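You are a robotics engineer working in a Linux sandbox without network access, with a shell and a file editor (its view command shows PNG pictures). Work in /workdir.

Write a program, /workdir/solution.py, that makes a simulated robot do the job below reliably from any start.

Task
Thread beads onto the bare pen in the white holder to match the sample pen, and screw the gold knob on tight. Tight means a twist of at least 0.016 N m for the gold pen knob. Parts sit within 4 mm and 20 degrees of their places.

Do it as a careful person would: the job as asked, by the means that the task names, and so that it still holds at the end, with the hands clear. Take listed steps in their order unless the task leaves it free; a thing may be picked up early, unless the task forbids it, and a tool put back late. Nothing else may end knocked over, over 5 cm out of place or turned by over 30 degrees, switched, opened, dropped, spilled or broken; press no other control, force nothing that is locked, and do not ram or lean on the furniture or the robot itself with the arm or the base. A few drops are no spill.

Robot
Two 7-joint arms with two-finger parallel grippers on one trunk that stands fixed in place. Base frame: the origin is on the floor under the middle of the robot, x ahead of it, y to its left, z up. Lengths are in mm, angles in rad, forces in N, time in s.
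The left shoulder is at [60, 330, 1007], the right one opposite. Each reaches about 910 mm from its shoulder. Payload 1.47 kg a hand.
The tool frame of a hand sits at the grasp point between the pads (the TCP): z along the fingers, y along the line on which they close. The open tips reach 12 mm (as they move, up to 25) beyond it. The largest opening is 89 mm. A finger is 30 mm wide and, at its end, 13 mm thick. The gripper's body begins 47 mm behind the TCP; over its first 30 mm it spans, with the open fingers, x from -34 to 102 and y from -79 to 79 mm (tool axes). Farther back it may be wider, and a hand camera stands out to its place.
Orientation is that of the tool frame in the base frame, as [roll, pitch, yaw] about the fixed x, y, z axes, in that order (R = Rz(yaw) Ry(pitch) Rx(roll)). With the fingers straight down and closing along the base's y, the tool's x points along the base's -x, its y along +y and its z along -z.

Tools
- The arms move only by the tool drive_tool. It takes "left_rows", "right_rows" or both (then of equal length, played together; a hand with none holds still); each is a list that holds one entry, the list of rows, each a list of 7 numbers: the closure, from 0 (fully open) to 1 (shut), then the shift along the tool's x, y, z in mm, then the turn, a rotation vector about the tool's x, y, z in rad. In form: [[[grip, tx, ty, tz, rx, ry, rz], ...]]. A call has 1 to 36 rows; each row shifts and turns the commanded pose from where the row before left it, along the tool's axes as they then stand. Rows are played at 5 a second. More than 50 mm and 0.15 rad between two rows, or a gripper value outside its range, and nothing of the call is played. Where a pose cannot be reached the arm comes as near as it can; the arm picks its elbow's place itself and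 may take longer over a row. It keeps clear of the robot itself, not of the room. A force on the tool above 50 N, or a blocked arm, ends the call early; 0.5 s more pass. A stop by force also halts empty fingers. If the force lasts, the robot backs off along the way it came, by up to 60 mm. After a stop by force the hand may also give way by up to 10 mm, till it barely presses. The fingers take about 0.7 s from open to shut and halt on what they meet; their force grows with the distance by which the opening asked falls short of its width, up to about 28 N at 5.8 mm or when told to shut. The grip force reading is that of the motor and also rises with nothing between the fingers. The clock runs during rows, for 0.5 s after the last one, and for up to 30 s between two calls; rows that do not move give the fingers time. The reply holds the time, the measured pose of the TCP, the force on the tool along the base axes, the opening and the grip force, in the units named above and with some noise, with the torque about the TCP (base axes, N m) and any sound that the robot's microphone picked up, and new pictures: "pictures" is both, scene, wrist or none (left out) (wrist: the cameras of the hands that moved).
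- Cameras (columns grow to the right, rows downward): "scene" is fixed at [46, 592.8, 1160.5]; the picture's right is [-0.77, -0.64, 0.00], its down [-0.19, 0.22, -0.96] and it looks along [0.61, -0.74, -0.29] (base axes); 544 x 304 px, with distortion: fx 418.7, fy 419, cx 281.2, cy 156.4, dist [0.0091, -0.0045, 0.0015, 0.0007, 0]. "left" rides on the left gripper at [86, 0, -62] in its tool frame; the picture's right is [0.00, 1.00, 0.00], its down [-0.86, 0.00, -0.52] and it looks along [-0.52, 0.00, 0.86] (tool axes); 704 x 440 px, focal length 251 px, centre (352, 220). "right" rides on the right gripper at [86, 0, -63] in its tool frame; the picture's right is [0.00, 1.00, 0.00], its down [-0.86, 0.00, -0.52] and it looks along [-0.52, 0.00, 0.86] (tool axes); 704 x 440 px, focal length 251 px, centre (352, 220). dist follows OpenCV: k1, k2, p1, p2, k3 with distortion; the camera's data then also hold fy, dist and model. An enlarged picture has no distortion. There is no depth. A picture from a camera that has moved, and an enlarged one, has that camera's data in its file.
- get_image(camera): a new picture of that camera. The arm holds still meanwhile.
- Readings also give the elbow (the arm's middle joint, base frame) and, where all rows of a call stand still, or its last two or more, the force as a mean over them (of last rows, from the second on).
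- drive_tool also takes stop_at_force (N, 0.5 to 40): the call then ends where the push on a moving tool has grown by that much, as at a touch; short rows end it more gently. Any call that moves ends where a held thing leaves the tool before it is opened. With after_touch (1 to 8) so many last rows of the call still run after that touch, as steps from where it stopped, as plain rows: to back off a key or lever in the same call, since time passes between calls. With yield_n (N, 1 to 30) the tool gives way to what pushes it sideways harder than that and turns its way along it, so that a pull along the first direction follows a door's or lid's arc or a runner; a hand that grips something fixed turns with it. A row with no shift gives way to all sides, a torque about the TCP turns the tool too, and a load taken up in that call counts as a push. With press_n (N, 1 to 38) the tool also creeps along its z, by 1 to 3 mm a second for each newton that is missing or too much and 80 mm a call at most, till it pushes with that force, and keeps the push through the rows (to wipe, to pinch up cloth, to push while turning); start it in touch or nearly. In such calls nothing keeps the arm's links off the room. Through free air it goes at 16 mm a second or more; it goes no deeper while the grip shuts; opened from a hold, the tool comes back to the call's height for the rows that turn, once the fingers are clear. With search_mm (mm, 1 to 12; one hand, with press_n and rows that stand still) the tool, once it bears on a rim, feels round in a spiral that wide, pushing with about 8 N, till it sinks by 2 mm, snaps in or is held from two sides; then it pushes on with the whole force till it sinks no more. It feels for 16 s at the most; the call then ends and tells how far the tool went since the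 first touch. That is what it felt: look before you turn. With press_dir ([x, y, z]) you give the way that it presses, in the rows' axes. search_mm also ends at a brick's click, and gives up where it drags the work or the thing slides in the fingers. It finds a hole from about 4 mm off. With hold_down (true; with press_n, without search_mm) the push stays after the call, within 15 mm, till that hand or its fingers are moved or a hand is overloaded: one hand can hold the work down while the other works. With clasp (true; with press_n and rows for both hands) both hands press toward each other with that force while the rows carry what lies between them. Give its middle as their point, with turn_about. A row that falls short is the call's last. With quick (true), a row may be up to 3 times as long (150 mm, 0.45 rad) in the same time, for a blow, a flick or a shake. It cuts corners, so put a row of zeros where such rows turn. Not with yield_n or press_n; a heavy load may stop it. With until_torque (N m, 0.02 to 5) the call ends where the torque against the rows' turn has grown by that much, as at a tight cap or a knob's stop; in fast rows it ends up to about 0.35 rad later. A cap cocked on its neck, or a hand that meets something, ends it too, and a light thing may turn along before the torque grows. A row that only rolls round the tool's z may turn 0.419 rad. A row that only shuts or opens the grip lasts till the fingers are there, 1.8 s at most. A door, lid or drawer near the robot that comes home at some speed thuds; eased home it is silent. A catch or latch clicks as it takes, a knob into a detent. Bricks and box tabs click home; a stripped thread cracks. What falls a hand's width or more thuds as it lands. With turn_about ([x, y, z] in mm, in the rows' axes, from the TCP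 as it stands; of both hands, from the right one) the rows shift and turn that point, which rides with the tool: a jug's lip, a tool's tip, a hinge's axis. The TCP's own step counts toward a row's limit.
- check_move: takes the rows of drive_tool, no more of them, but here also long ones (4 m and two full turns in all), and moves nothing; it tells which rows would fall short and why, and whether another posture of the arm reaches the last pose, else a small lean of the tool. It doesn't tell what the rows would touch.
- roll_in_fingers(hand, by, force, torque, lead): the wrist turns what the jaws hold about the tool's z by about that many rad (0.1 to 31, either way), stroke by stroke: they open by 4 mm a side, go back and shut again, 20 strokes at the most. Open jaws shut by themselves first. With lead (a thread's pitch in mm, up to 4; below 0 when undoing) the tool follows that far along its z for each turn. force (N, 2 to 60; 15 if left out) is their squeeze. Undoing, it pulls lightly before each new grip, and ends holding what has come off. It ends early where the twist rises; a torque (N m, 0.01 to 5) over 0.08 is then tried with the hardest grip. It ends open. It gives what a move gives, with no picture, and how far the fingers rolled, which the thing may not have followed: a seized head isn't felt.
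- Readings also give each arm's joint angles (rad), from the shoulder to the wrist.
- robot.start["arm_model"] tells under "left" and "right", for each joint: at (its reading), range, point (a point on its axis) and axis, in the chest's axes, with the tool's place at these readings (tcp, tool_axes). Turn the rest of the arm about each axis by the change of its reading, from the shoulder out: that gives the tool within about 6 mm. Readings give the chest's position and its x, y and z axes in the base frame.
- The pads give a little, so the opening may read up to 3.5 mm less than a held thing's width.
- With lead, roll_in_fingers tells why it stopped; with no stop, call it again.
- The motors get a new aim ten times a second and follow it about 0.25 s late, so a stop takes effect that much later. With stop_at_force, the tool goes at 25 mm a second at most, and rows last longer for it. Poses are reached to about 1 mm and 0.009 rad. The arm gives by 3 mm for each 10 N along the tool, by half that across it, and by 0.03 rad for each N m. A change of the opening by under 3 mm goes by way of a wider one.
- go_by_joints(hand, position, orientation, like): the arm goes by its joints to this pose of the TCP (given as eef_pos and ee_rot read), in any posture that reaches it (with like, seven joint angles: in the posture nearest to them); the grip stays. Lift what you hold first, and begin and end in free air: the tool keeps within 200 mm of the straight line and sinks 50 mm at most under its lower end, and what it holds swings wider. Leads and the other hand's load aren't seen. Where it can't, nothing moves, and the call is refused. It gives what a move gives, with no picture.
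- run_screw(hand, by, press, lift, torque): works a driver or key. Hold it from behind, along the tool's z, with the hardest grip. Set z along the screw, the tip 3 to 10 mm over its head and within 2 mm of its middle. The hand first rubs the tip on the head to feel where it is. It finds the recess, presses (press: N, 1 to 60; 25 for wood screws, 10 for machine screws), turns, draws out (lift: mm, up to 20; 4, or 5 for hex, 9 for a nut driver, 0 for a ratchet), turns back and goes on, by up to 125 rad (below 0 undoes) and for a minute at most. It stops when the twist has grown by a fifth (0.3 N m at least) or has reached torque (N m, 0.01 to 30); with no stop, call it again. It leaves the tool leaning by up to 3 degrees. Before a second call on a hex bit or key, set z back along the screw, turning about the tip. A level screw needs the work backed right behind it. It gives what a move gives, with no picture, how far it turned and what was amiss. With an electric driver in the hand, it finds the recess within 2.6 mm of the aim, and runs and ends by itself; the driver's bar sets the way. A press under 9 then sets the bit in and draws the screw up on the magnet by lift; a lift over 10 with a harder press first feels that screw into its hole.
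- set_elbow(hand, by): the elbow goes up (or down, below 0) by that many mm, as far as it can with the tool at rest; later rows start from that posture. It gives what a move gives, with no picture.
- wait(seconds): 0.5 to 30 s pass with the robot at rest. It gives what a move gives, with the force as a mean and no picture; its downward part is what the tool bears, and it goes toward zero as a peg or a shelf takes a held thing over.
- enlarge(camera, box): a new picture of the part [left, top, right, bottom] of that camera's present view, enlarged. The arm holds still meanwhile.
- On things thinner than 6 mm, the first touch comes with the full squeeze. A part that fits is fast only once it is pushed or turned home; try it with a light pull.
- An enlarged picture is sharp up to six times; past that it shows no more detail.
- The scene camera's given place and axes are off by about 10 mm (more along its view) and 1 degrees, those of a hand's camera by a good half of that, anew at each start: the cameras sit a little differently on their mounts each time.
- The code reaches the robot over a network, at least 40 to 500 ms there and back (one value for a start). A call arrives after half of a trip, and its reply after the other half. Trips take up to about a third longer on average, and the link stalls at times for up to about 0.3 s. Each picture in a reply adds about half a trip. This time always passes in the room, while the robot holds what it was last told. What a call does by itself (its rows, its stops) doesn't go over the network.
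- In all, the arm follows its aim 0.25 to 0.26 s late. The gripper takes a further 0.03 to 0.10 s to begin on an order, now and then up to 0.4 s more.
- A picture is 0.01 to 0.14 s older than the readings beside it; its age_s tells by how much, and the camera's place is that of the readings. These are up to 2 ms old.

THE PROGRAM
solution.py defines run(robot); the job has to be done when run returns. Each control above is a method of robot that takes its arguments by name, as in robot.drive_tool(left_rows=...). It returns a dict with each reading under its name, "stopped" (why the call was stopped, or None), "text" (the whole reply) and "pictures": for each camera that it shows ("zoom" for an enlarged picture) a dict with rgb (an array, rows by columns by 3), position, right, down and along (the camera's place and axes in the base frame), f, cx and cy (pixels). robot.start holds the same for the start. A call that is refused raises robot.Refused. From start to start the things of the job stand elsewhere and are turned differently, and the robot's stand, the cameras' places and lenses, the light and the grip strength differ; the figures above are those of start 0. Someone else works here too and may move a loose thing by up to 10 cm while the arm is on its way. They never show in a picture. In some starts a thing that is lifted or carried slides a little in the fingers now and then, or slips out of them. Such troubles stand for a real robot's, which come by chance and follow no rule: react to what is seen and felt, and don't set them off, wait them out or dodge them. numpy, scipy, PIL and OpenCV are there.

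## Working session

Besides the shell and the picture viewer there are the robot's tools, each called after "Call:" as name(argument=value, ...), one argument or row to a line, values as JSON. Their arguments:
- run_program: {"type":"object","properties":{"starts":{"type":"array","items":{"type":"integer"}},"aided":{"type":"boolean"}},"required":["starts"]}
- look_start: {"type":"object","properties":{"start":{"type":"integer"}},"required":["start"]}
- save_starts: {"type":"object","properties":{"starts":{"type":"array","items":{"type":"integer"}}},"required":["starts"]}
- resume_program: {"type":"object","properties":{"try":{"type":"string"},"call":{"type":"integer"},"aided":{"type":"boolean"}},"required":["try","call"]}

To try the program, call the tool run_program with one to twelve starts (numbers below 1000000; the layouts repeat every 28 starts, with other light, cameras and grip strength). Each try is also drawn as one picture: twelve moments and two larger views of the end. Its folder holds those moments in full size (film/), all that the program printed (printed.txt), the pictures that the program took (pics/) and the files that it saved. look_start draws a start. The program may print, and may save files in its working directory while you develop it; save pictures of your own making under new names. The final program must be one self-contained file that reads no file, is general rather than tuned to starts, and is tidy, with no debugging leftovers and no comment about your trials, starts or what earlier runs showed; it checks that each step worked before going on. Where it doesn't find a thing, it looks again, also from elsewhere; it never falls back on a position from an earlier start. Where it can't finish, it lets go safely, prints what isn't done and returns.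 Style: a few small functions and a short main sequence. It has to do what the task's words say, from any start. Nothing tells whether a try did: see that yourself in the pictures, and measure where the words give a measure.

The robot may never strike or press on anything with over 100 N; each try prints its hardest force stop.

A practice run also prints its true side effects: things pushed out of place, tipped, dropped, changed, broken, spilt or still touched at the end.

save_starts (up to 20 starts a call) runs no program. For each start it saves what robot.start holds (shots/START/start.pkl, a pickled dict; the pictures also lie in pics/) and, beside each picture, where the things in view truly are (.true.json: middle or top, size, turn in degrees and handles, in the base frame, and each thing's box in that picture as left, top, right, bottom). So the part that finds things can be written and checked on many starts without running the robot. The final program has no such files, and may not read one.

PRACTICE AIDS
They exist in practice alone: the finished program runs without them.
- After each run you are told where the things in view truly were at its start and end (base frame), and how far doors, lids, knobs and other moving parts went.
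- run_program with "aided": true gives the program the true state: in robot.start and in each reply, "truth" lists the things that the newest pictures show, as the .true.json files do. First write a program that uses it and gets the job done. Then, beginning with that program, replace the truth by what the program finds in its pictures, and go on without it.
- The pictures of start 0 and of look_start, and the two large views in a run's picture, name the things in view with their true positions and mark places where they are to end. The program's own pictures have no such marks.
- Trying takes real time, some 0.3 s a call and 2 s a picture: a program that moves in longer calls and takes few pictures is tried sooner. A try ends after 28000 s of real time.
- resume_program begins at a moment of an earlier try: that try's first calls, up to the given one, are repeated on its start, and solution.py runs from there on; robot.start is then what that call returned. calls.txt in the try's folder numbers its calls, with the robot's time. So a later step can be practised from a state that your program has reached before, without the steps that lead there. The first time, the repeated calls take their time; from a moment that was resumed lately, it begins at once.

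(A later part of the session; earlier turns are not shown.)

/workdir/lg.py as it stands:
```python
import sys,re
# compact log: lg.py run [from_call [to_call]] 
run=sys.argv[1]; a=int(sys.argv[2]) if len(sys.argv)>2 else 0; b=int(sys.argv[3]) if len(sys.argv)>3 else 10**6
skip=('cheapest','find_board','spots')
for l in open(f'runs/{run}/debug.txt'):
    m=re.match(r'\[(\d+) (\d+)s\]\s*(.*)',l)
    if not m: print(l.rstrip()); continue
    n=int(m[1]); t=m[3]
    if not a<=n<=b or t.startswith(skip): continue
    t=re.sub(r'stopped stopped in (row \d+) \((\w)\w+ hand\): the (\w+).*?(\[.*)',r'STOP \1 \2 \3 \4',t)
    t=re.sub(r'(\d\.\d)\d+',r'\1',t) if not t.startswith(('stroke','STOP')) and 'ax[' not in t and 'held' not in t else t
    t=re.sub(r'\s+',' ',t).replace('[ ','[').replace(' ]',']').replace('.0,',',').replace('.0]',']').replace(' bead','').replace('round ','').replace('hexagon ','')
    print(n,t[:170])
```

Call:
run_program(
  starts=[4,21,22,10,27,0,24,15,14,20,5,17],
  aided=true,
)

```text
start 4: the program ran to its end; ended at 876 s after 588 calls; force stops 0; side effects: none; picture: runs/027_start4/film.png
truly, at the start (base frame, mm): bare pen stand middle [669.0, 4.0, 844.0], turned -89.0 degrees; blue hexagon bead middle [581.0, -14.0, 763.0], turned 19.0 degrees; white round bead middle [605.0, -218.0, 756.0], turned 177.0 degrees; purple flower bead middle [719.0, 270.0, 754.0], turned -43.0 degrees; green cube bead middle [573.0, 293.0, 756.0], turned -154.0 degrees; red barrel bead middle [726.0, 13.0, 764.0], turned -5.0 degrees; yellow star bead middle [531.0, -11.0, 754.0], turned 1.0 degrees; pink round bead middle [742.0, 181.0, 765.0], turned -47.0 degrees; gold pen knob middle [547.0, 114.0, 759.0], turned 98.0 degrees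; black round bead middle [607.0, 126.0, 765.0], turned -66.0 degrees; orange cube bead middle [669.0, 77.0, 764.0], turned 26.0 degrees; swatch card middle [850.0, 273.0, 751.0], turned -86.0 degrees; cream bead board middle [668.0, 24.0, 754.0], turned -89.0 degrees; finished sample pen middle [723.0, -105.0, 849.0], turned -89.0 degrees; top left drawer middle [728.0, 440.0, 624.0], slid to 0.0 (shut 0.0, open 360.0)
truly, at the end (base frame, mm): bare pen stand middle [685.0, 3.0, 844.0], turned -85.0 degrees; blue hexagon bead middle [685.0, 2.0, 847.0], turned 9.0 degrees; white round bead middle [685.0, 2.0, 859.0], turned -147.0 degrees; purple flower bead middle [685.0, 2.0, 869.0], turned -59.0 degrees; green cube bead middle [685.0, 2.0, 880.0], turned 158.0 degrees; red barrel bead middle [685.0, 2.0, 893.0], turned 25.0 degrees; yellow star bead middle [686.0, 3.0, 904.0], turned -24.0 degrees; pink round bead middle [685.0, 2.0, 915.0], turned -67.0 degrees; gold pen knob middle [685.0, 3.0, 932.0], turned 74.0 degrees
truly, parts that move: top left drawer slides from 0 (shut) to 360 (open) mm: 0 at the start, 0 to 0 on the way, 0 at the end; middle left drawer slides from 0 (shut) to 360 (open) mm: 0 at the start, 0 to 0 on the way, 0 at the end

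start 21: the program ran to its end; ended at 286 s after 166 calls; force stops 0; side effects: none; picture: runs/027_start21/film.png
truly, at the start (base frame, mm): bare pen stand middle [813.0, 21.0, 844.0], turned 158.0 degrees; blue hexagon bead middle [637.0, -31.0, 763.0], turned 85.0 degrees; white round bead middle [661.0, -163.0, 756.0], turned -173.0 degrees; purple flower bead middle [603.0, 238.0, 754.0], turned 153.0 degrees; green cube bead middle [715.0, 267.0, 756.0], turned 92.0 degrees; red barrel bead middle [698.0, 15.0, 764.0], turned -105.0 degrees; yellow star bead middle [600.0, 20.0, 754.0], turned 49.0 degrees; pink round bead middle [763.0, 184.0, 765.0], turned -152.0 degrees; gold pen knob middle [638.0, 15.0, 766.0], turned -106.0 degrees; black round bead middle [651.0, 138.0, 765.0], turned -67.0 degrees
truly, at the end (base frame, mm): bare pen stand middle [813.0, 21.0, 844.0], turned 158.0 degrees; blue hexagon bead middle [813.0, 20.0, 847.0], turned 61.0 degrees; white round bead middle [813.0, 20.0, 859.0], turned -132.0 degrees; purple flower bead middle [813.0, 21.0, 869.0], turned 135.0 degrees; green cube bead middle [750.0, 85.0, 764.0], turned -88.0 degrees; red barrel bead middle [698.0, 15.0, 764.0], turned -105.0 degrees; yellow star bead middle [600.0, 20.0, 754.0], turned 49.0 degrees; pink round bead middle [763.0, 184.0, 765.0], turned -152.0 degrees; gold pen knob middle [638.0, 15.0, 766.0], turned -106.0 degrees
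truly, parts that move: top left drawer slides from 0 (shut) to 360 (open) mm: 0 at the start, 0 to 0 on the way, 0 at the end; middle left drawer slides from 0 (shut) to 360 (open) mm: 0 at the start, 0 to 0 on the way, 0 at the end
Not done: threading the beads and screwing the knob on (the left hand cannot look over the table).

start 22: the program ran to its end; ended at 776 s after 480 calls; force stops 0; side effects: none; picture: runs/027_start22/film.png
truly, at the start (base frame, mm): bare pen stand middle [771.0, -37.0, 844.0], turned -131.0 degrees; blue hexagon bead middle [622.0, 123.0, 763.0], turned 38.0 degrees; white round bead middle [619.0, -82.0, 764.0], turned 72.0 degrees; purple flower bead middle [592.0, 133.0, 754.0], turned 32.0 degrees; green cube bead middle [653.0, 194.0, 756.0], turned -52.0 degrees; red barrel bead middle [690.0, -60.0, 764.0], turned 120.0 degrees; yellow star bead middle [584.0, 20.0, 754.0], turned 72.0 degrees; pink round bead middle [635.0, 230.0, 757.0], turned 16.0 degrees; gold pen knob middle [661.0, -244.0, 759.0], turned -124.0 degrees; black round bead middle [651.0, 88.0, 765.0], turned -67.0 degrees; orange cube bead middle [712.0, 38.0, 764.0], turned 25.0 degrees; cream bead board middle [710.0, -15.0, 754.0], turned -90.0 degrees; finished sample pen middle [762.0, -145.0, 849.0], turned -90.0 degrees
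truly, at the end (base frame, mm): bare pen stand middle [775.0, -34.0, 844.0], turned -134.0 degrees; blue hexagon bead middle [775.0, -34.0, 847.0], turned 46.0 degrees; white round bead middle [775.0, -34.0, 859.0], turned 48.0 degrees; purple flower bead middle [775.0, -33.0, 869.0], turned 52.0 degrees; green cube bead middle [775.0, -33.0, 880.0], turned -76.0 degrees; red barrel bead middle [775.0, -34.0, 893.0], turned 116.0 degrees; yellow star bead middle [776.0, -34.0, 904.0], turned 53.0 degrees; pink round bead middle [775.0, -34.0, 915.0], turned -18.0 degrees; gold pen knob middle [775.0, -34.0, 932.0], turned -114.0 degrees
truly, parts that move: top left drawer slides from 0 (shut) to 360 (open) mm: 0 at the start, 0 to 0 on the way, 0 at the end

start 10: the program ran to its end; ended at 347 s after 255 calls; force stops 0; side effects: none; picture: runs/027_start10/film.png
truly, at the start (base frame, mm): bare pen stand middle [731.0, 20.0, 841.0], turned -89.0 degrees; blue hexagon bead middle [697.0, 182.0, 763.0], turned 67.0 degrees; white round bead middle [511.0, -122.0, 764.0], turned 66.0 degrees; purple flower bead middle [567.0, 314.0, 754.0], turned 41.0 degrees; green cube bead middle [662.0, 259.0, 756.0], turned -40.0 degrees; red barrel bead middle [557.0, 1.0, 764.0], turned -22.0 degrees; yellow star bead middle [491.0, 26.0, 754.0], turned 175.0 degrees; pink round bead middle [613.0, 256.0, 757.0], turned 107.0 degrees; gold pen knob middle [596.0, -98.0, 766.0], turned -32.0 degrees; black round bead middle [551.0, 138.0, 765.0], turned -67.0 degrees; orange cube bead middle [612.0, 88.0, 764.0], turned 25.0 degrees; cream bead board middle [610.0, 35.0, 754.0], turned -90.0 degrees; finished sample pen middle [662.0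, -95.0, 849.0], turned -90.0 degrees
truly, at the end (base frame, mm): bare pen stand middle [733.0, 20.0, 841.0], turned -90.0 degrees; blue hexagon bead middle [735.0, 19.0, 844.0], turned 46.0 degrees; white round bead middle [737.0, 20.0, 855.0], turned 75.0 degrees; purple flower bead middle [739.0, 20.0, 866.0], turned 1.0 degrees; green cube bead middle [742.0, 20.0, 877.0], turned -54.0 degrees; red barrel bead middle [481.0, -9.0, 756.0], turned 14.0 degrees; yellow star bead middle [491.0, 26.0, 754.0], turned 175.0 degrees; pink round bead middle [613.0, 256.0, 757.0], turned 107.0 degrees; gold pen knob middle [596.0, -98.0, 766.0], turned -32.0 degrees
truly, parts that move: top left drawer slides from 0 (shut) to 360 (open) mm: 0 at the start, 0 to 0 on the way, 0 at the end; middle left drawer slides from 0 (shut) to 360 (open) mm: 0 at the start, 0 to 0 on the way, 0 at the end
Not done: threading the beads and screwing the knob on (the left hand cannot look over the table).

start 27: the program ran to its end; ended at 648 s after 393 calls; force stops 0; side effects: none; picture: runs/027_start27/film.png
truly, at the start (base frame, mm): bare pen stand middle [489.0, -276.0, 842.0], turned 103.0 degrees; blue hexagon bead middle [502.0, -32.0, 763.0], turned 23.0 degrees; white round bead middle [640.0, -141.0, 764.0], turned -128.0 degrees; purple flower bead middle [598.0, 200.0, 754.0], turned 137.0 degrees; green cube bead middle [599.0, 139.0, 756.0], turned 37.0 degrees; red barrel bead middle [486.0, -100.0, 764.0], turned 2.0 degrees; yellow star bead middle [632.0, -28.0, 762.0], turned -89.0 degrees; pink round bead middle [560.0, 133.0, 757.0], turned -178.0 degrees; gold pen knob middle [556.0, -64.0, 766.0], turned 158.0 degrees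; black round bead middle [485.0, 21.0, 765.0], turned -64.0 degrees; orange cube bead middle [548.0, -26.0, 764.0], turned 28.0 degrees; finished sample pen middle [606.0, -206.0, 849.0], turned -87.0 degrees; cream bead board middle [548.0, -79.0, 754.0], turned -87.0 degrees; swatch card middle [750.0, 173.0, 751.0], turned -86.0 degrees
truly, at the end (base frame, mm): bare pen stand middle [496.0, -303.0, 836.0], turned 111.0 degrees; blue hexagon bead middle [497.0, -304.0, 839.0], turned -28.0 degrees; white round bead middle [497.0, -303.0, 851.0], turned -138.0 degrees; purple flower bead middle [497.0, -304.0, 861.0], turned 106.0 degrees; green cube bead middle [497.0, -303.0, 872.0], turned 15.0 degrees; red barrel bead middle [497.0, -303.0, 885.0], turned -47.0 degrees; yellow star bead middle [496.0, -303.0, 896.0], turned -113.0 degrees; pink round bead middle [497.0, -303.0, 907.0], turned 128.0 degrees; gold pen knob middle [496.0, -303.0, 924.0], turned 139.0 degrees
truly, parts that move: top left drawer slides from 0 (shut) to 360 (open) mm: 0 at the start, 0 to 0 on the way, 0 at the end

start 0: the program ran to its end; ended at 721 s after 459 calls; force stops 0; side effects: none; picture: runs/027_start0/film.png
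truly, at the start (base frame, mm): bare pen stand middle [665.0, -40.0, 844.0], turned -88.0 degrees; blue hexagon bead middle [613.0, 132.0, 763.0], turned -123.0 degrees; white round bead middle [587.0, 37.0, 764.0], turned -81.0 degrees; purple flower bead middle [683.0, 251.0, 754.0], turned 32.0 degrees; green cube bead middle [694.0, 208.0, 756.0], turned -122.0 degrees; red barrel bead middle [746.0, -13.0, 764.0], turned -62.0 degrees; yellow star bead middle [571.0, -199.0, 761.0], turned 104.0 degrees; pink round bead middle [623.0, 209.0, 757.0], turned 136.0 degrees; gold pen knob middle [552.0, -136.0, 758.0], turned -92.0 degrees; black round bead middle [602.0, 81.0, 765.0], turned -65.0 degrees; orange cube bead middle [664.0, 33.0, 764.0], turned 27.0 degrees
truly, at the end (base frame, mm): bare pen stand middle [666.0, -37.0, 844.0], turned -90.0 degrees; blue hexagon bead middle [666.0, -37.0, 847.0], turned 174.0 degrees; white round bead middle [666.0, -37.0, 859.0], turned -85.0 degrees; purple flower bead middle [666.0, -37.0, 869.0], turned 1.0 degrees; green cube bead middle [666.0, -37.0, 880.0], turned -121.0 degrees; red barrel bead middle [666.0, -37.0, 893.0], turned -26.0 degrees; yellow star bead middle [665.0, -36.0, 904.0], turned -123.0 degrees; pink round bead middle [665.0, -37.0, 915.0], turned 116.0 degrees; gold pen knob middle [666.0, -37.0, 932.0], turned 105.0 degrees
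truly, parts that move: top left drawer slides from 0 (shut) to 360 (open) mm: 0 at the start, 0 to 0 on the way, 0 at the end

start 24: the program ran to its end; ended at 787 s after 510 calls; force stops 0; side effects: none; picture: runs/027_start24/film.png
truly, at the start (base frame, mm): bare pen stand middle [701.0, -89.0, 844.0], turned 168.0 degrees; blue hexagon bead middle [534.0, -131.0, 763.0], turned 75.0 degrees; white round bead middle [493.0, -123.0, 756.0], turned -176.0 degrees; purple flower bead middle [610.0, 237.0, 754.0], turned -115.0 degrees; green cube bead middle [607.0, 168.0, 756.0], turned 176.0 degrees; red barrel bead middle [685.0, 65.0, 764.0], turned -2.0 degrees; yellow star bead middle [655.0, -276.0, 754.0], turned 173.0 degrees; pink round bead middle [483.0, 101.0, 757.0], turned 102.0 degrees; gold pen knob middle [557.0, -279.0, 758.0], turned 30.0 degrees; black round bead middle [551.0, 38.0, 765.0], turned -67.0 degrees; finished sample pen middle [662.0, -195.0, 849.0], turned -90.0 degrees; orange cube bead middle [612.0, -12.0, 764.0], turned 25.0 degrees; cream bead board middle [610.0, -65.0, 754.0], turned -90.0 degrees
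truly, at the end (base frame, mm): bare pen stand middle [698.0, -92.0, 844.0], turned 164.0 degrees; blue hexagon bead middle [698.0, -92.0, 847.0], turned 35.0 degrees; white round bead middle [698.0, -91.0, 859.0], turned -165.0 degrees; purple flower bead middle [698.0, -91.0, 869.0], turned -120.0 degrees; green cube bead middle [698.0, -91.0, 880.0], turned -126.0 degrees; red barrel bead middle [698.0, -92.0, 893.0], turned 8.0 degrees; yellow star bead middle [698.0, -91.0, 904.0], turned 154.0 degrees; pink round bead middle [698.0, -92.0, 915.0], turned 35.0 degrees; gold pen knob middle [698.0, -92.0, 932.0], turned -173.0 degrees
truly, parts that move: top left drawer slides from 0 (shut) to 360 (open) mm: 0 at the start, 0 to 0 on the way, 0 at the end; middle left drawer slides from 0 (shut) to 360 (open) mm: 0 at the start, 0 to 0 on the way, 0 at the end

start 15: the program ran to its end; ended at 658 s after 417 calls; force stops 0; side effects: none; picture: runs/027_start15/film.png
truly, at the start (base frame, mm): bare pen stand middle [609.0, -311.0, 836.0], turned 53.0 degrees; blue hexagon bead middle [642.0, -89.0, 763.0], turned -105.0 degrees; white round bead middle [508.0, -184.0, 757.0], turned 25.0 degrees; purple flower bead middle [658.0, 134.0, 754.0], turned 82.0 degrees; green cube bead middle [611.0, 99.0, 764.0], turned 128.0 degrees; red barrel bead middle [634.0, 41.0, 764.0], turned 98.0 degrees; yellow star bead middle [603.0, -138.0, 762.0], turned 97.0 degrees; pink round bead middle [522.0, 76.0, 765.0], turned -138.0 degrees; gold pen knob middle [489.0, 7.0, 759.0], turned 101.0 degrees; black round bead middle [557.0, 36.0, 765.0], turned -67.0 degrees; orange cube bead middle [617.0, -15.0, 764.0], turned 25.0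 degrees; cream bead board middle [615.0, -67.0, 754.0], turned -90.0 degrees; finished sample pen middle [667.0, -197.0, 849.0], turned -90.0 degrees; swatch card middle [800.0, 173.0, 751.0], turned -86.0 degrees
truly, at the end (base frame, mm): bare pen stand middle [608.0, -313.0, 836.0], turned 50.0 degrees; blue hexagon bead middle [608.0, -313.0, 839.0], turned -142.0 degrees; white round bead middle [608.0, -313.0, 851.0], turned 122.0 degrees; purple flower bead middle [608.0, -314.0, 861.0], turned 20.0 degrees; green cube bead middle [608.0, -313.0, 872.0], turned 100.0 degrees; red barrel bead middle [608.0, -313.0, 885.0], turned 55.0 degrees; yellow star bead middle [609.0, -313.0, 896.0], turned 89.0 degrees; pink round bead middle [608.0, -313.0, 907.0], turned -177.0 degrees; gold pen knob middle [608.0, -313.0, 924.0], turned 65.0 degrees
truly, parts that move: top left drawer slides from 0 (shut) to 360 (open) mm: 0 at the start, 0 to 0 on the way, 0 at the end

start 14: the program ran to its end; ended at 584 s after 396 calls; force stops 0; side effects: none; picture: runs/027_start14/film.png
truly, at the start (base frame, mm): bare pen stand middle [607.0, 34.0, 844.0], turned -93.0 degrees; blue hexagon bead middle [533.0, 60.0, 763.0], turned 137.0 degrees; white round bead middle [646.0, 88.0, 764.0], turned 82.0 degrees; purple flower bead middle [527.0, 289.0, 754.0], turned -132.0 degrees; green cube bead middle [501.0, 208.0, 756.0], turned 156.0 degrees; red barrel bead middle [669.0, 24.0, 764.0], turned 129.0 degrees; yellow star bead middle [516.0, 46.0, 762.0], turned 135.0 degrees; pink round bead middle [694.0, 277.0, 757.0], turned -134.0 degrees; gold pen knob middle [587.0, -102.0, 766.0], turned -126.0 degrees; finished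 sample pen middle [653.0, -79.0, 849.0], turned -93.0 degrees; black round bead middle [556.0, 160.0, 765.0], turned -70.0 degrees; cream bead board middle [609.0, 54.0, 754.0], turned -93.0 degrees; orange cube bead middle [614.0, 107.0, 764.0], turned 22.0 degrees
truly, at the end (base frame, mm): bare pen stand middle [610.0, 35.0, 844.0], turned -96.0 degrees; blue hexagon bead middle [611.0, 35.0, 847.0], turned 109.0 degrees; white round bead middle [611.0, 35.0, 859.0], turned 7.0 degrees; purple flower bead middle [611.0, 35.0, 869.0], turned 169.0 degrees; green cube bead middle [611.0, 35.0, 880.0], turned 126.0 degrees; red barrel bead middle [611.0, 35.0, 893.0], turned 112.0 degrees; yellow star bead middle [611.0, 36.0, 904.0], turned 169.0 degrees; pink round bead middle [611.0, 35.0, 915.0], turned -148.0 degrees; gold pen knob middle [610.0, 35.0, 932.0], turned -79.0 degrees
truly, parts that move: top left drawer slides from 0 (shut) to 360 (open) mm: 0 at the start, 0 to 0 on the way, 0 at the end

start 20: the program ran to its end; ended at 788 s after 474 calls; force stops 0; side effects: none; picture: runs/027_start20/film.png
truly, at the start (base frame, mm): bare pen stand middle [726.0, -91.0, 844.0], turned -87.0 degrees; blue hexagon bead middle [720.0, -194.0, 763.0], turned -129.0 degrees; white round bead middle [616.0, -76.0, 756.0], turned -134.0 degrees; purple flower bead middle [719.0, 180.0, 754.0], turned 104.0 degrees; green cube bead middle [673.0, 154.0, 756.0], turned -11.0 degrees; red barrel bead middle [791.0, -62.0, 764.0], turned -95.0 degrees; yellow star bead middle [634.0, -173.0, 762.0], turned 24.0 degrees; pink round bead middle [760.0, 179.0, 757.0], turned 167.0 degrees; gold pen knob middle [660.0, -110.0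, 766.0], turned -84.0 degrees; black round bead middle [661.0, 29.0, 765.0], turned -64.0 degrees; orange cube bead middle [725.0, -18.0, 764.0], turned 28.0 degrees; cream bead board middle [725.0, -71.0, 754.0], turned -87.0 degrees; finished sample pen middle [784.0, -198.0, 849.0], turned -87.0 degrees
truly, at the end (base frame, mm): bare pen stand middle [726.0, -89.0, 844.0], turned -90.0 degrees; blue hexagon bead middle [727.0, -88.0, 847.0], turned -153.0 degrees; white round bead middle [727.0, -89.0, 859.0], turned -148.0 degrees; purple flower bead middle [727.0, -88.0, 869.0], turned 52.0 degrees; green cube bead middle [727.0, -88.0, 880.0], turned -42.0 degrees; red barrel bead middle [727.0, -88.0, 893.0], turned -75.0 degrees; yellow star bead middle [727.0, -90.0, 904.0], turned 17.0 degrees; pink round bead middle [727.0, -88.0, 915.0], turned 132.0 degrees; gold pen knob middle [726.0, -89.0, 932.0], turned -48.0 degrees
truly, parts that move: top left drawer slides from 0 (shut) to 360 (open) mm: 0 at the start, 0 to 0 on the way, 0 at the end

start 5: the program ran to its end; ended at 831 s after 462 calls; force stops 0; side effects: none; picture: runs/027_start5/film.png
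truly, at the start (base frame, mm): bare pen stand middle [777.0, 43.0, 844.0], turned 179.0 degrees; blue hexagon bead middle [723.0, 137.0, 763.0], turned 37.0 degrees; white round bead middle [694.0, -10.0, 764.0], turned -118.0 degrees; purple flower bead middle [681.0, 247.0, 754.0], turned -139.0 degrees; green cube bead middle [580.0, 279.0, 756.0], turned -33.0 degrees; red barrel bead middle [588.0, 49.0, 764.0], turned -106.0 degrees; yellow star bead middle [636.0, 36.0, 762.0], turned 28.0 degrees; pink round bead middle [596.0, 185.0, 765.0], turned -167.0 degrees; gold pen knob middle [570.0, -33.0, 766.0], turned -54.0 degrees; finished sample pen middle [712.0, -95.0, 849.0], turned -90.0 degrees; black round bead middle [601.0, 138.0, 765.0], turned -67.0 degrees; cream bead board middle [660.0, 35.0, 754.0], turned -90.0 degrees
truly, at the end (base frame, mm): bare pen stand middle [774.0, 43.0, 844.0], turned 177.0 degrees; blue hexagon bead middle [774.0, 44.0, 847.0], turned 8.0 degrees; white round bead middle [774.0, 44.0, 859.0], turned -112.0 degrees; purple flower bead middle [774.0, 44.0, 869.0], turned -173.0 degrees; green cube bead middle [774.0, 44.0, 880.0], turned -30.0 degrees; red barrel bead middle [774.0, 44.0, 893.0], turned -101.0 degrees; yellow star bead middle [775.0, 43.0, 904.0], turned 52.0 degrees; pink round bead middle [774.0, 44.0, 915.0], turned -179.0 degrees; gold pen knob middle [774.0, 43.0, 932.0], turned -41.0 degrees
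truly, parts that move: top left drawer slides from 0 (shut) to 360 (open) mm: 0 at the start, 0 to 0 on the way, 0 at the end

start 17: the program ran to its end; ended at 499 s after 340 calls; force stops 0; side effects: none; picture: runs/027_start17/film.png
truly, at the start (base frame, mm): bare pen stand middle [751.0, -88.0, 844.0], turned -55.0 degrees; blue hexagon bead middle [631.0, -66.0, 763.0], turned -3.0 degrees; white round bead middle [625.0, -211.0, 764.0], turned 97.0 degrees; purple flower bead middle [628.0, 151.0, 754.0], turned -53.0 degrees; green cube bead middle [591.0, 92.0, 756.0], turned -98.0 degrees; red barrel bead middle [670.0, -9.0, 764.0], turned -19.0 degrees; yellow star bead middle [597.0, -67.0, 754.0], turned -55.0 degrees; pink round bead middle [694.0, 200.0, 757.0], turned 99.0 degrees; gold pen knob middle [602.0, 5.0, 759.0], turned -28.0 degrees; black round bead middle [651.0, 38.0, 765.0], turned -67.0 degrees; orange cube bead middle [712.0, -12.0, 764.0], turned 25.0 degrees; cream bead board middle [710.0, -65.0, 754.0], turned -90.0 degrees
truly, at the end (base frame, mm): bare pen stand middle [751.0, -88.0, 844.0], turned -55.0 degrees; blue hexagon bead middle [750.0, -89.0, 847.0], turned -7.0 degrees; white round bead middle [750.0, -88.0, 859.0], turned 106.0 degrees; purple flower bead middle [750.0, -88.0, 869.0], turned -77.0 degrees; green cube bead middle [750.0, -88.0, 880.0], turned -72.0 degrees; red barrel bead middle [750.0, -88.0, 893.0], turned -43.0 degrees; yellow star bead middle [750.0, -90.0, 904.0], turned -14.0 degrees; pink round bead middle [704.0, 124.0, 757.0], turned -73.0 degrees; gold pen knob middle [602.0, 5.0, 759.0], turned -28.0 degrees
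truly, parts that move: top left drawer slides from 0 (shut) to 360 (open) mm: 0 at the start, 0 to 0 on the way, 0 at the end; middle left drawer slides from 0 (shut) to 360 (open) mm: 0 at the start, 0 to 0 on the way, 0 at the end
Not done: threading the beads and screwing the knob on (the left hand cannot look over the table).
```

```bash
cd /workdir; python lg.py 027_start21 140 | cut -c1-190 | tail -22; echo; python lg.py 027_start10 190 | cut -c1-190 | tail -32; echo; python lg.py 027_start17 290 | cut -c1-190 | tail -24
```

```text
143 at_rest -> [713.72 268.34 756.5] ax[0. -0. -1.] TRUE [715, 267, 756] tilt 0
143 plan green cube 0 cost 8.90 tilt 45.00 hold 3.85 held [-11. -0. 21.15] roll 0.14
146 width left 8 -> 12.8 14.5 [-0.2 -0.1 0.] at [705.1 269. 778.5]
147 REFUSED go_by_joints it found no way there; nothing moved {'hand': 'left', 'position': [792.4, 84.4, 1025.3], 'orientation': [3.1, -0.7, -0.3], 'like': [0.3, 0, 0, 1.5, 0
147 REFUSED go_by_joints it found no way there; nothing moved {'hand': 'left', 'position': [380, 480, 1080], 'orientation': [3.1, -0.1, 0], 'like': [-0.5, 0, 0, 1.5, 0, 0.8, 
147 REFUSED go_by_joints it found no way there; nothing moved {'hand': 'left', 'position': [772.3, 73.2, 1025.2], 'orientation': [-3.1, -0.7, -0], 'like': [0.4, 0, 0, 1.5, 0,
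147 REFUSED go_by_joints it found no way there; nothing moved {'hand': 'left', 'position': [380, 480, 1080], 'orientation': [3.1, -0.1, 0], 'like': [-0.5, 0, 0, 1.5, 0, 0.8, 
147 SURVEY {'pens': True}
147 REFUSED go_by_joints it found no way there; nothing moved {'hand': 'left', 'position': [500, 222.3, 1060], 'orientation': [3.1, -0.6, -0.1], 'like': [0.2, 0, 0, 1.5, 0, 0
147 REFUSED go_by_joints it found no way there; nothing moved {'hand': 'left', 'position': [380, 480, 1080], 'orientation': [3.1, -0.1, 0], 'like': [-0.5, 0, 0, 1.5, 0, 0.8, 
147 REFUSED go_by_joints it found no way there; nothing moved {'hand': 'left', 'position': [620, 361.9, 1050], 'orientation': [3.1, -0.7, -1.3], 'like': [-0.3, 0, 0, 1.5, 0, 
147 REFUSED go_by_joints it found no way there; nothing moved {'hand': 'left', 'position': [380, 480, 1080], 'orientation': [3.1, -0.1, 0], 'like': [-0.5, 0, 0, 1.5, 0, 0.8, 
147 REFUSED go_by_joints it found no way there; nothing moved {'hand': 'left', 'position': [680, 192, 1040], 'orientation': [3.1, -0.3, -1], 'like': [0.1, 0, 0, 1.5, 0, 0.8, 
147 REFUSED go_by_joints it found no way there; nothing moved {'hand': 'left', 'position': [380, 480, 1080], 'orientation': [3.1, -0.1, 0], 'like': [-0.5, 0, 0, 1.5, 0, 0.8, 
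147 REFUSED go_by_joints it found no way there; nothing moved {'hand': 'left', 'position': [560, 56.3, 1050], 'orientation': [3.1, -0.3, 0.2], 'like': [0.6, 0, 0, 1.5, 0, 0.8
147 REFUSED go_by_joints it found no way there; nothing moved {'hand': 'left', 'position': [380, 480, 1080], 'orientation': [3.1, -0.1, 0], 'like': [-0.5, 0, 0, 1.5, 0, 0.8, 
147 REFUSED go_by_joints it found no way there; nothing moved {'hand': 'left', 'position': [470, 49.6, 1050], 'orientation': [3.1, -0.7, -0.4], 'like': [0.6, 0, 0, 1.5, 0, 0.
147 REFUSED go_by_joints it found no way there; nothing moved {'hand': 'left', 'position': [380, 480, 1080], 'orientation': [3.1, -0.1, 0], 'like': [-0.5, 0, 0, 1.5, 0, 0.8, 
147 REFUSED go_by_joints it found no way there; nothing moved {'hand': 'left', 'position': [705.8, 268.5, 1025], 'orientation': [3.1, -0.7, 0], 'like': [0.1, 0, 0, 1.5, 0, 0.
147 REFUSED go_by_joints it found no way there; nothing moved {'hand': 'left', 'position': [380, 480, 1080], 'orientation': [3.1, -0.1, 0], 'like': [-0.5, 0, 0, 1.5, 0, 0.8, 
148 text ['heard: thud']
150 END

224 locate red barrel 9.6 0.9 5.6
224 locate -> [529.5 27.73 763.74] ax[-0. 0.01 -1.] TRUE [530, 28, 764] tilt 180
224 at_rest -> [529.31 27.42 764.5] ax[-0. 0. -1.] TRUE [530, 28, 764] tilt 180
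224 plan red barrel 0 cost 7.73 tilt 45.00 hold 3.88 held [-11. 0. 21.12] roll -0.06
231 locate red barrel 7.5 0.7 3.7
231 locate -> [528.45 29.21 764.17] ax[-0.06 -0. 1.] TRUE [530, 28, 764] tilt 180
231 at_rest -> [528.46 29.2 764.5] ax[-0. -0. 1.] TRUE [530, 28, 764] tilt 180
231 plan red barrel 0 cost 7.98 tilt 45.00 hold 3.88 held [-11. -0. 21.12] roll 0.01
234 width left 9 -> 13.9 10.0 [0.4 1.3 -0.3] at [522.3 33.2 786.9]
235 REFUSED go_by_joints it found no way there; nothing moved {'hand': 'left', 'position': [744.5, 84.9, 1028], 'orientation': [3, -0.5, -0.4], 'like': [0.2, 0, 0, 1.5, 0, 0.
235 REFUSED go_by_joints it found no way there; nothing moved {'hand': 'left', 'position': [380, 480, 1080], 'orientation': [3.1, -0.1, 0], 'like': [-0.5, 0, 0, 1.5, 0, 0.8, 
235 REFUSED go_by_joints it found no way there; nothing moved {'hand': 'left', 'position': [755.6, 86.1, 1028.6], 'orientation': [2.9, -0.5, -0.5], 'like': [0.2, 0, 0, 1.5, 0
235 REFUSED go_by_joints it found no way there; nothing moved {'hand': 'left', 'position': [380, 480, 1080], 'orientation': [3.1, -0.1, 0], 'like': [-0.5, 0, 0, 1.5, 0, 0.8, 
235 SURVEY {'pens': True}
235 REFUSED go_by_joints it found no way there; nothing moved {'hand': 'left', 'position': [500, 211.3, 1060], 'orientation': [3.1, -0.6, -0.1], 'like': [0.3, 0, 0, 1.5, 0, 0
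235 REFUSED go_by_joints it found no way there; nothing moved {'hand': 'left', 'position': [380, 480, 1080], 'orientation': [3.1, -0.1, 0], 'like': [-0.5, 0, 0, 1.5, 0, 0.8, 
235 REFUSED go_by_joints it found no way there; nothing moved {'hand': 'left', 'position': [620, 335.9, 1050], 'orientation': [3.1, -0.7, -1.3], 'like': [-0.3, 0, 0, 1.5, 0, 
235 REFUSED go_by_joints it found no way there; nothing moved {'hand': 'left', 'position': [380, 480, 1080], 'orientation': [3.1, -0.1, 0], 'like': [-0.5, 0, 0, 1.5, 0, 0.8, 
235 REFUSED go_by_joints it found no way there; nothing moved {'hand': 'left', 'position': [680, 193.1, 1040], 'orientation': [3.1, -0.3, -1], 'like': [0.1, 0, 0, 1.5, 0, 0.8
235 REFUSED go_by_joints it found no way there; nothing moved {'hand': 'left', 'position': [380, 480, 1080], 'orientation': [3.1, -0.1, 0], 'like': [-0.5, 0, 0, 1.5, 0, 0.8, 
235 REFUSED go_by_joints it found no way there; nothing moved {'hand': 'left', 'position': [560, 54.3, 1050], 'orientation': [3.1, -0.3, 0.2], 'like': [0.6, 0, 0, 1.5, 0, 0.8
235 REFUSED go_by_joints it found no way there; nothing moved {'hand': 'left', 'position': [380, 480, 1080], 'orientation': [3.1, -0.1, 0], 'like': [-0.5, 0, 0, 1.5, 0, 0.8, 
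235 REFUSED go_by_joints it found no way there; nothing moved {'hand': 'left', 'position': [470, 43.2, 1050], 'orientation': [3.1, -0.7, -0.4], 'like': [0.6, 0, 0, 1.5, 0, 0.
235 REFUSED go_by_joints it found no way there; nothing moved {'hand': 'left', 'position': [380, 480, 1080], 'orientation': [3.1, -0.1, 0], 'like': [-0.5, 0, 0, 1.5, 0, 0.8, 
235 REFUSED go_by_joints it found no way there; nothing moved {'hand': 'left', 'position': [522.3, 33, 1025], 'orientation': [-3.1, -0.7, -0.5], 'like': [0.5, 0, 0, 1.5, 0, 0
235 REFUSED go_by_joints it found no way there; nothing moved {'hand': 'left', 'position': [380, 480, 1080], 'orientation': [3.1, -0.1, 0], 'like': [-0.5, 0, 0, 1.5, 0, 0.8, 
236 text ['heard: thud']
239 END

317 locate pink 8.4 0.9 4.3
317 locate -> [694.55 197.69 756.94] ax[-0. 0. 1.] TRUE [694, 200, 757] tilt 0
317 at_rest -> [694.55 197.69 757.] ax[-0. 0. 1.] TRUE [694, 200, 757] tilt 0
317 plan pink 0 cost 8.07 tilt 45.00 hold 4.00 held [-11. 0. 20.34] roll 0.02
320 width left 11 -> 16.0 12.7 [0.1 -0.1 0.3] at [688.1 198.4 779.1]
321 REFUSED go_by_joints it found no way there; nothing moved {'hand': 'left', 'position': [745.5, -23.9, 1025.1], 'orientation': [3.1, -0.7, -0.6], 'like': [0.4, 0, 0, 1.5, 
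321 REFUSED go_by_joints it found no way there; nothing moved {'hand': 'left', 'position': [380, 480, 1080], 'orientation': [3.1, -0.1, 0], 'like': [-0.5, 0, 0, 1.5, 0, 0.8, 
321 REFUSED go_by_joints it found no way there; nothing moved {'hand': 'left', 'position': [734.3, -25.8, 1025.1], 'orientation': [3.1, -0.7, -0.4], 'like': [0.4, 0, 0, 1.5, 
321 REFUSED go_by_joints it found no way there; nothing moved {'hand': 'left', 'position': [380, 480, 1080], 'orientation': [3.1, -0.1, 0], 'like': [-0.5, 0, 0, 1.5, 0, 0.8, 
321 SURVEY {'pens': True}
321 REFUSED go_by_joints it found no way there; nothing moved {'hand': 'left', 'position': [500, 237.2, 1060], 'orientation': [3.1, -0.6, -0.1], 'like': [0.2, 0, 0, 1.5, 0, 0
321 REFUSED go_by_joints it found no way there; nothing moved {'hand': 'left', 'position': [380, 480, 1080], 'orientation': [3.1, -0.1, 0], 'like': [-0.5, 0, 0, 1.5, 0, 0.8, 
321 REFUSED go_by_joints it found no way there; nothing moved {'hand': 'left', 'position': [620, 328.5, 1050], 'orientation': [3.1, -0.7, -1.3], 'like': [-0.3, 0, 0, 1.5, 0, 
321 REFUSED go_by_joints it found no way there; nothing moved {'hand': 'left', 'position': [380, 480, 1080], 'orientation': [3.1, -0.1, 0], 'like': [-0.5, 0, 0, 1.5, 0, 0.8, 
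321 REFUSED go_by_joints it found no way there; nothing moved {'hand': 'left', 'position': [680, 187, 1040], 'orientation': [3.1, -0.3, -1], 'like': [0.1, 0, 0, 1.5, 0, 0.8, 
321 REFUSED go_by_joints it found no way there; nothing moved {'hand': 'left', 'position': [380, 480, 1080], 'orientation': [3.1, -0.1, 0], 'like': [-0.5, 0, 0, 1.5, 0, 0.8, 
321 REFUSED go_by_joints it found no way there; nothing moved {'hand': 'left', 'position': [560, 18.7, 1050], 'orientation': [3.1, -0.3, 0.2], 'like': [0.6, 0, 0, 1.5, 0, 0.8
321 REFUSED go_by_joints it found no way there; nothing moved {'hand': 'left', 'position': [380, 480, 1080], 'orientation': [3.1, -0.1, 0], 'like': [-0.5, 0, 0, 1.5, 0, 0.8, 
321 REFUSED go_by_joints it found no way there; nothing moved {'hand': 'left', 'position': [470, 46.4, 1050], 'orientation': [3.1, -0.7, -0.4], 'like': [0.6, 0, 0, 1.5, 0, 0.
321 REFUSED go_by_joints it found no way there; nothing moved {'hand': 'left', 'position': [380, 480, 1080], 'orientation': [3.1, -0.1, 0], 'like': [-0.5, 0, 0, 1.5, 0, 0.8, 
321 REFUSED go_by_joints it found no way there; nothing moved {'hand': 'left', 'position': [688, 198.9, 1025], 'orientation': [3.1, -0.7, -0.1], 'like': [0.2, 0, 0, 1.5, 0, 0
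321 REFUSED go_by_joints it found no way there; nothing moved {'hand': 'left', 'position': [380, 480, 1080], 'orientation': [3.1, -0.1, 0], 'like': [-0.5, 0, 0, 1.5, 0, 0.8, 
322 text ['heard: thud']
324 END
```

```bash
cd /workdir && wc -l src/*.py && cat src/f_arm.py
```

```text
   82 src/a_geo.py
  109 src/b_shapes.py
  118 src/c_view.py
  160 src/d_fit.py
   84 src/e_find.py
  180 src/f_arm.py
  202 src/g_plan.py
  303 src/h_task.py
 1238 total

# ---------------------------------------------------------------- the arms

OPEN = 88.9                     # the gripper's largest opening
CLEAR = 952.0                   # a height at which the hand passes over the pens
EYE = np.array([86, 0, -62])    # the camera in the tool frame
NEAREST, FARTHEST = 260, 638    # usable distances from a shoulder to its wrist
PEEK = 55                       # height over a grasp from which the part is looked at once more
LIMB = 55                       # radius of wrist and forearm


def hand_boxes(opening):
    """Low and high corners of boxes that cover the hand's +y half: pad, finger, links, knuckle, body, camera."""
    y, tip = opening / 2, 25 - max(opening - 20, 0) ** 2 / 365
    return np.array([[[-15, y - 2, tip - 40], [15, y + 6, tip]], [[-8, y, tip - 40], [8, y + 13, tip - 6]],
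                     [[-14, y, -45], [14, y + 31, tip - 40]], [[-7, 0, -87], [7, 86, -43]],
                     [[-28, 0, -90], [28, 50, -46]], [[-38, 0, -200], [38, 50, -90]],
                     [[-57, 0, -120], [0, 17, -80]], [[0, 0, -125], [108, 13, -65]]])


def box_points(boxes, count=2):
    """Points of both halves of these boxes of the hand; `count` of them along each edge in x."""
    half = np.vstack([grid(np.linspace(*box[:, 0], count), box[:, 1], box[:, 2]) for box in boxes])
    return np.vstack([half, half * [1, -1, 1]])


class Arm:
    """One arm. `pose` is where its hand reads to be, `aim` where it was last told to be."""

    def __init__(self, robot, side):
        self.robot, self.side, self.sign = robot, side, 1 if side == "left" else -1
        self.shoulder = np.array([60, 330 * self.sign, 1007])
        self.rest = Pose(np.array([380, 480 * self.sign, 1080]), lean(0, 10))
        self.opening = OPEN     # what the fingers are told with the next rows
        self.read(robot.start)
        self.first_pose = self.pose
        self.mount = self.grey = self.other = self.taken_at = None

    def read(self, reply, aim=None):
        self.pose = Pose(np.array(reply[f"{self.side}_eef_pos"]),
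                         Rotation.from_euler("xyz", reply[f"{self.side}_ee_rot"]).as_matrix())
        self.width = reply[f"{self.side}_grip_width"]
        aim = aim or self.pose
        self.aim = Pose(self.pose.p + np.clip(aim.p - self.pose.p, -0.7, 0.7),
                        self.pose.R @ rot(np.clip(rotvec(self.pose.R.T @ aim.R), -0.0045, 0.0045)))

    # -- reach and room; these take many hand poses at once

    def wrist(self, p, R):
        flange, along = p - 247 * R[..., 2], R[..., 2]
        return flange + 76 * unit(np.cross(along, np.cross(self.shoulder - flange, along)))

    def stretch(self, p, R):
        return length(self.wrist(p, R) - self.shoulder)

    def bearings(self, p, R):
        """The direction from the shoulder to the wrist, and the hand's heading against it."""
        outward = (self.wrist(p, R) - self.shoulder) @ [1, 1j, 0]
        return np.angle(outward), np.angle(R[..., 1] @ [1j, -1, 0] / outward)

    def lifted(self, p, R, level=CLEAR):
        lowest = np.minimum(p[..., 2] + (R[..., 2, :] @ box_points(hand_boxes(30)).T).min(-1), self.wrist(p, R)[..., 2] - LIMB)
        return p + np.maximum(level - lowest, 0)[..., None] * UP

    def room(self, p, R, balls, opening):
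        """The least gap between the balls and the hand or forearm, as a share of the gap that is wished for."""
        local = (balls[:, :3] - p[:, None]) @ R
        local[..., 1] = abs(local[..., 1])
        gaps = [(box_distance(local, *box) - balls[:, 3]) / (4 if box[1, 2] > 0 else 10) for box in hand_boxes(opening)]
        wrist = self.wrist(p, R)
        bend = np.sqrt(np.maximum(325 ** 2 - self.stretch(p, R) ** 2 / 4, 0))
        elbow = (wrist + self.shoulder) / 2 + 0.6 * bend[:, None] * UP
        gaps += [(length(balls[:, :3] - point[:, None]) - balls[:, 3] - LIMB) / 20
                 for point in (p - 230 * R[..., 2], *np.linspace(wrist, elbow, 7))]
        return np.min(gaps, (0, 2))

    def effort(self, p, R, balls, opening):
        """How hard each pose is to come down to among the balls; infinite where it cannot be done."""
        stretch = np.array([self.stretch(p, R), self.stretch(self.lifted(p, R), R)])
        roll = abs(self.bearings(p, R)[1])
        lowest = p[:, 2] + (R[:, 2] @ box_points(hand_boxes(opening)[2:]).T).min(1)
        within = (stretch.min(0) > NEAREST) & (stretch.max(0) < FARTHEST) & (roll < 2.7) & (lowest > BOARD + 10)
        room = np.zeros(len(p))
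        room[within] = self.room(p[within], R[within], balls, opening)
        cost = 20 * np.maximum(1 - room, 0) ** 2 + (roll / 1.2) ** 2 + (np.maximum(stretch.max(0) - 570, 0) / 25) ** 2
        return np.where(room > 0.25, cost, np.inf)

    # -- moving

    def play(self, rows, goal, **limits):
        """Play rows that lead to the goal. False if the hand was stopped or fell short."""
        start, way = self.aim.p, unit(goal.p - self.aim.p)
        rows = [[float(np.clip(1 - self.opening / OPEN, 0, 1)), *map(float, row)] for row in rows]
        for first in range(0, len(rows), 36):
            reply = self.robot.drive_tool(**{f"{self.side}_rows": [rows[first:first + 36]]}, **limits)
            self.read(reply, goal)
            if reply["stopped"]:
                self.read(reply, Pose(start + way * ((self.pose.p - start) @ way), self.pose.R))
                return False
        return length(self.pose.p - goal.p) < 5 and angle_between(self.pose.R, goal.R) < 0.05

    def move(self, *goals, step=35, **limits):
        """Go in straight lines through the goals."""
        rows = []
        for start, goal in zip((self.aim, *goals), goals):
            change = start.inverse() @ goal
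            turn = rotvec(change.R)
            count = int(max(length(change.p) / step, length(turn) / (0.44 if limits.get("quick") else 0.14)) + 0.99)
            rows += [[*rot(-turn * k / count) @ change.p / count, *turn / count] for k in range(count)]
        return not rows or self.play(rows, goals[-1], **limits)

    def feel(self, start, way, distances, force=2.5):
        """Go slowly to these distances from a pose along a way. False if the hand met something."""
        return self.move(*[start.shifted(distance * way) for distance in distances], step=4.5, stop_at_force=force)

    def land(self, pose):
        """Come down to a pose from above, the last stretch by feel. False if something is in the way."""
        self.move(pose.shifted(PEEK * UP), pose.shifted(22 * UP))
        if not self.feel(pose, UP, (8, 5, 3, 2, 1, 0)):
            if self.pose.p[2] > pose.p[2] + 2.5:
                return False
            self.move(self.aim.shifted(0.7 * UP))
        return True

    def set_width(self, width):
        self.opening = width
        self.play([[0] * 6], self.aim)

    def holds(self, kind):
        return abs(self.width - kind.width) < 3.3

    def load(self):
        """The mean downward force on the hand."""
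        return -self.robot.wait(seconds=1)[f"{self.side}_force"][2]

    def drawn_in(self, pose):
        """The pose, moved toward the shoulder if the arm would be stretched there."""
        while self.stretch(pose.p, pose.R) > FARTHEST - 18:
            pose = pose.shifted(10 * unit((self.shoulder - pose.p) * (1 - UP)))
        return pose

    def way_up(self, pose):
        """The pose lifted over the pens, and a higher one from which the arm may swing by its joints."""
        low, high = (Pose(self.lifted(pose.p, pose.R, level), pose.R) for level in (CLEAR, CLEAR + 45))
        return low, self.drawn_in(high)

    def swing(self, goal):
        """Rise, swing over the pens and come down to the goal. False if the arm does not get there."""
        self.move(*self.way_up(self.aim))
        low, high = self.way_up(goal)
        outward, roll = self.bearings(high.p, high.R)
        try:
            self.robot.go_by_joints(
                hand=self.side, position=high.p.tolist(), orientation=Rotation.from_matrix(high.R).as_euler("xyz").tolist(),
                like=[float(-self.sign * outward), 0, 0, 1.5, 0, 0.8, float(self.sign * roll)])
        except self.robot.Refused:
            return False
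        self.read(self.robot.wait(seconds=0.5), high)
        return length(high.p - goal.p) < 1 or self.move(low, goal)

    def park(self):
        return length(self.pose.p - self.rest.p) < 10 or self.swing(self.rest)

    def travel(self, goal):
        """Swing to the goal with the other arm out of the way; by way of the rest pose if need be."""
        return self.other.park() and (self.swing(goal) or self.park() and self.swing(goal))

    # -- seeing

    def picture(self, box):
        return self.robot.enlarge(camera=self.side, box=[int(edge) for edge in box])["pictures"]["zoom"]

    def zoom(self, point, factor=6):
        """An enlarged view round a point."""
        first = self.robot.start["pictures"][self.side]
        pixel = Camera(first, self.mount).pixels((self.first_pose @ self.pose.inverse() @ Pose(point)).p)
        size = np.array(first["rgb"].shape[1::-1])
        corner = np.clip(pixel - size / factor / 2, 0, size - size / factor).round()
        return View(self.picture(np.r_[corner, corner + (size / factor).round()]), self.mount, self.grey)
```

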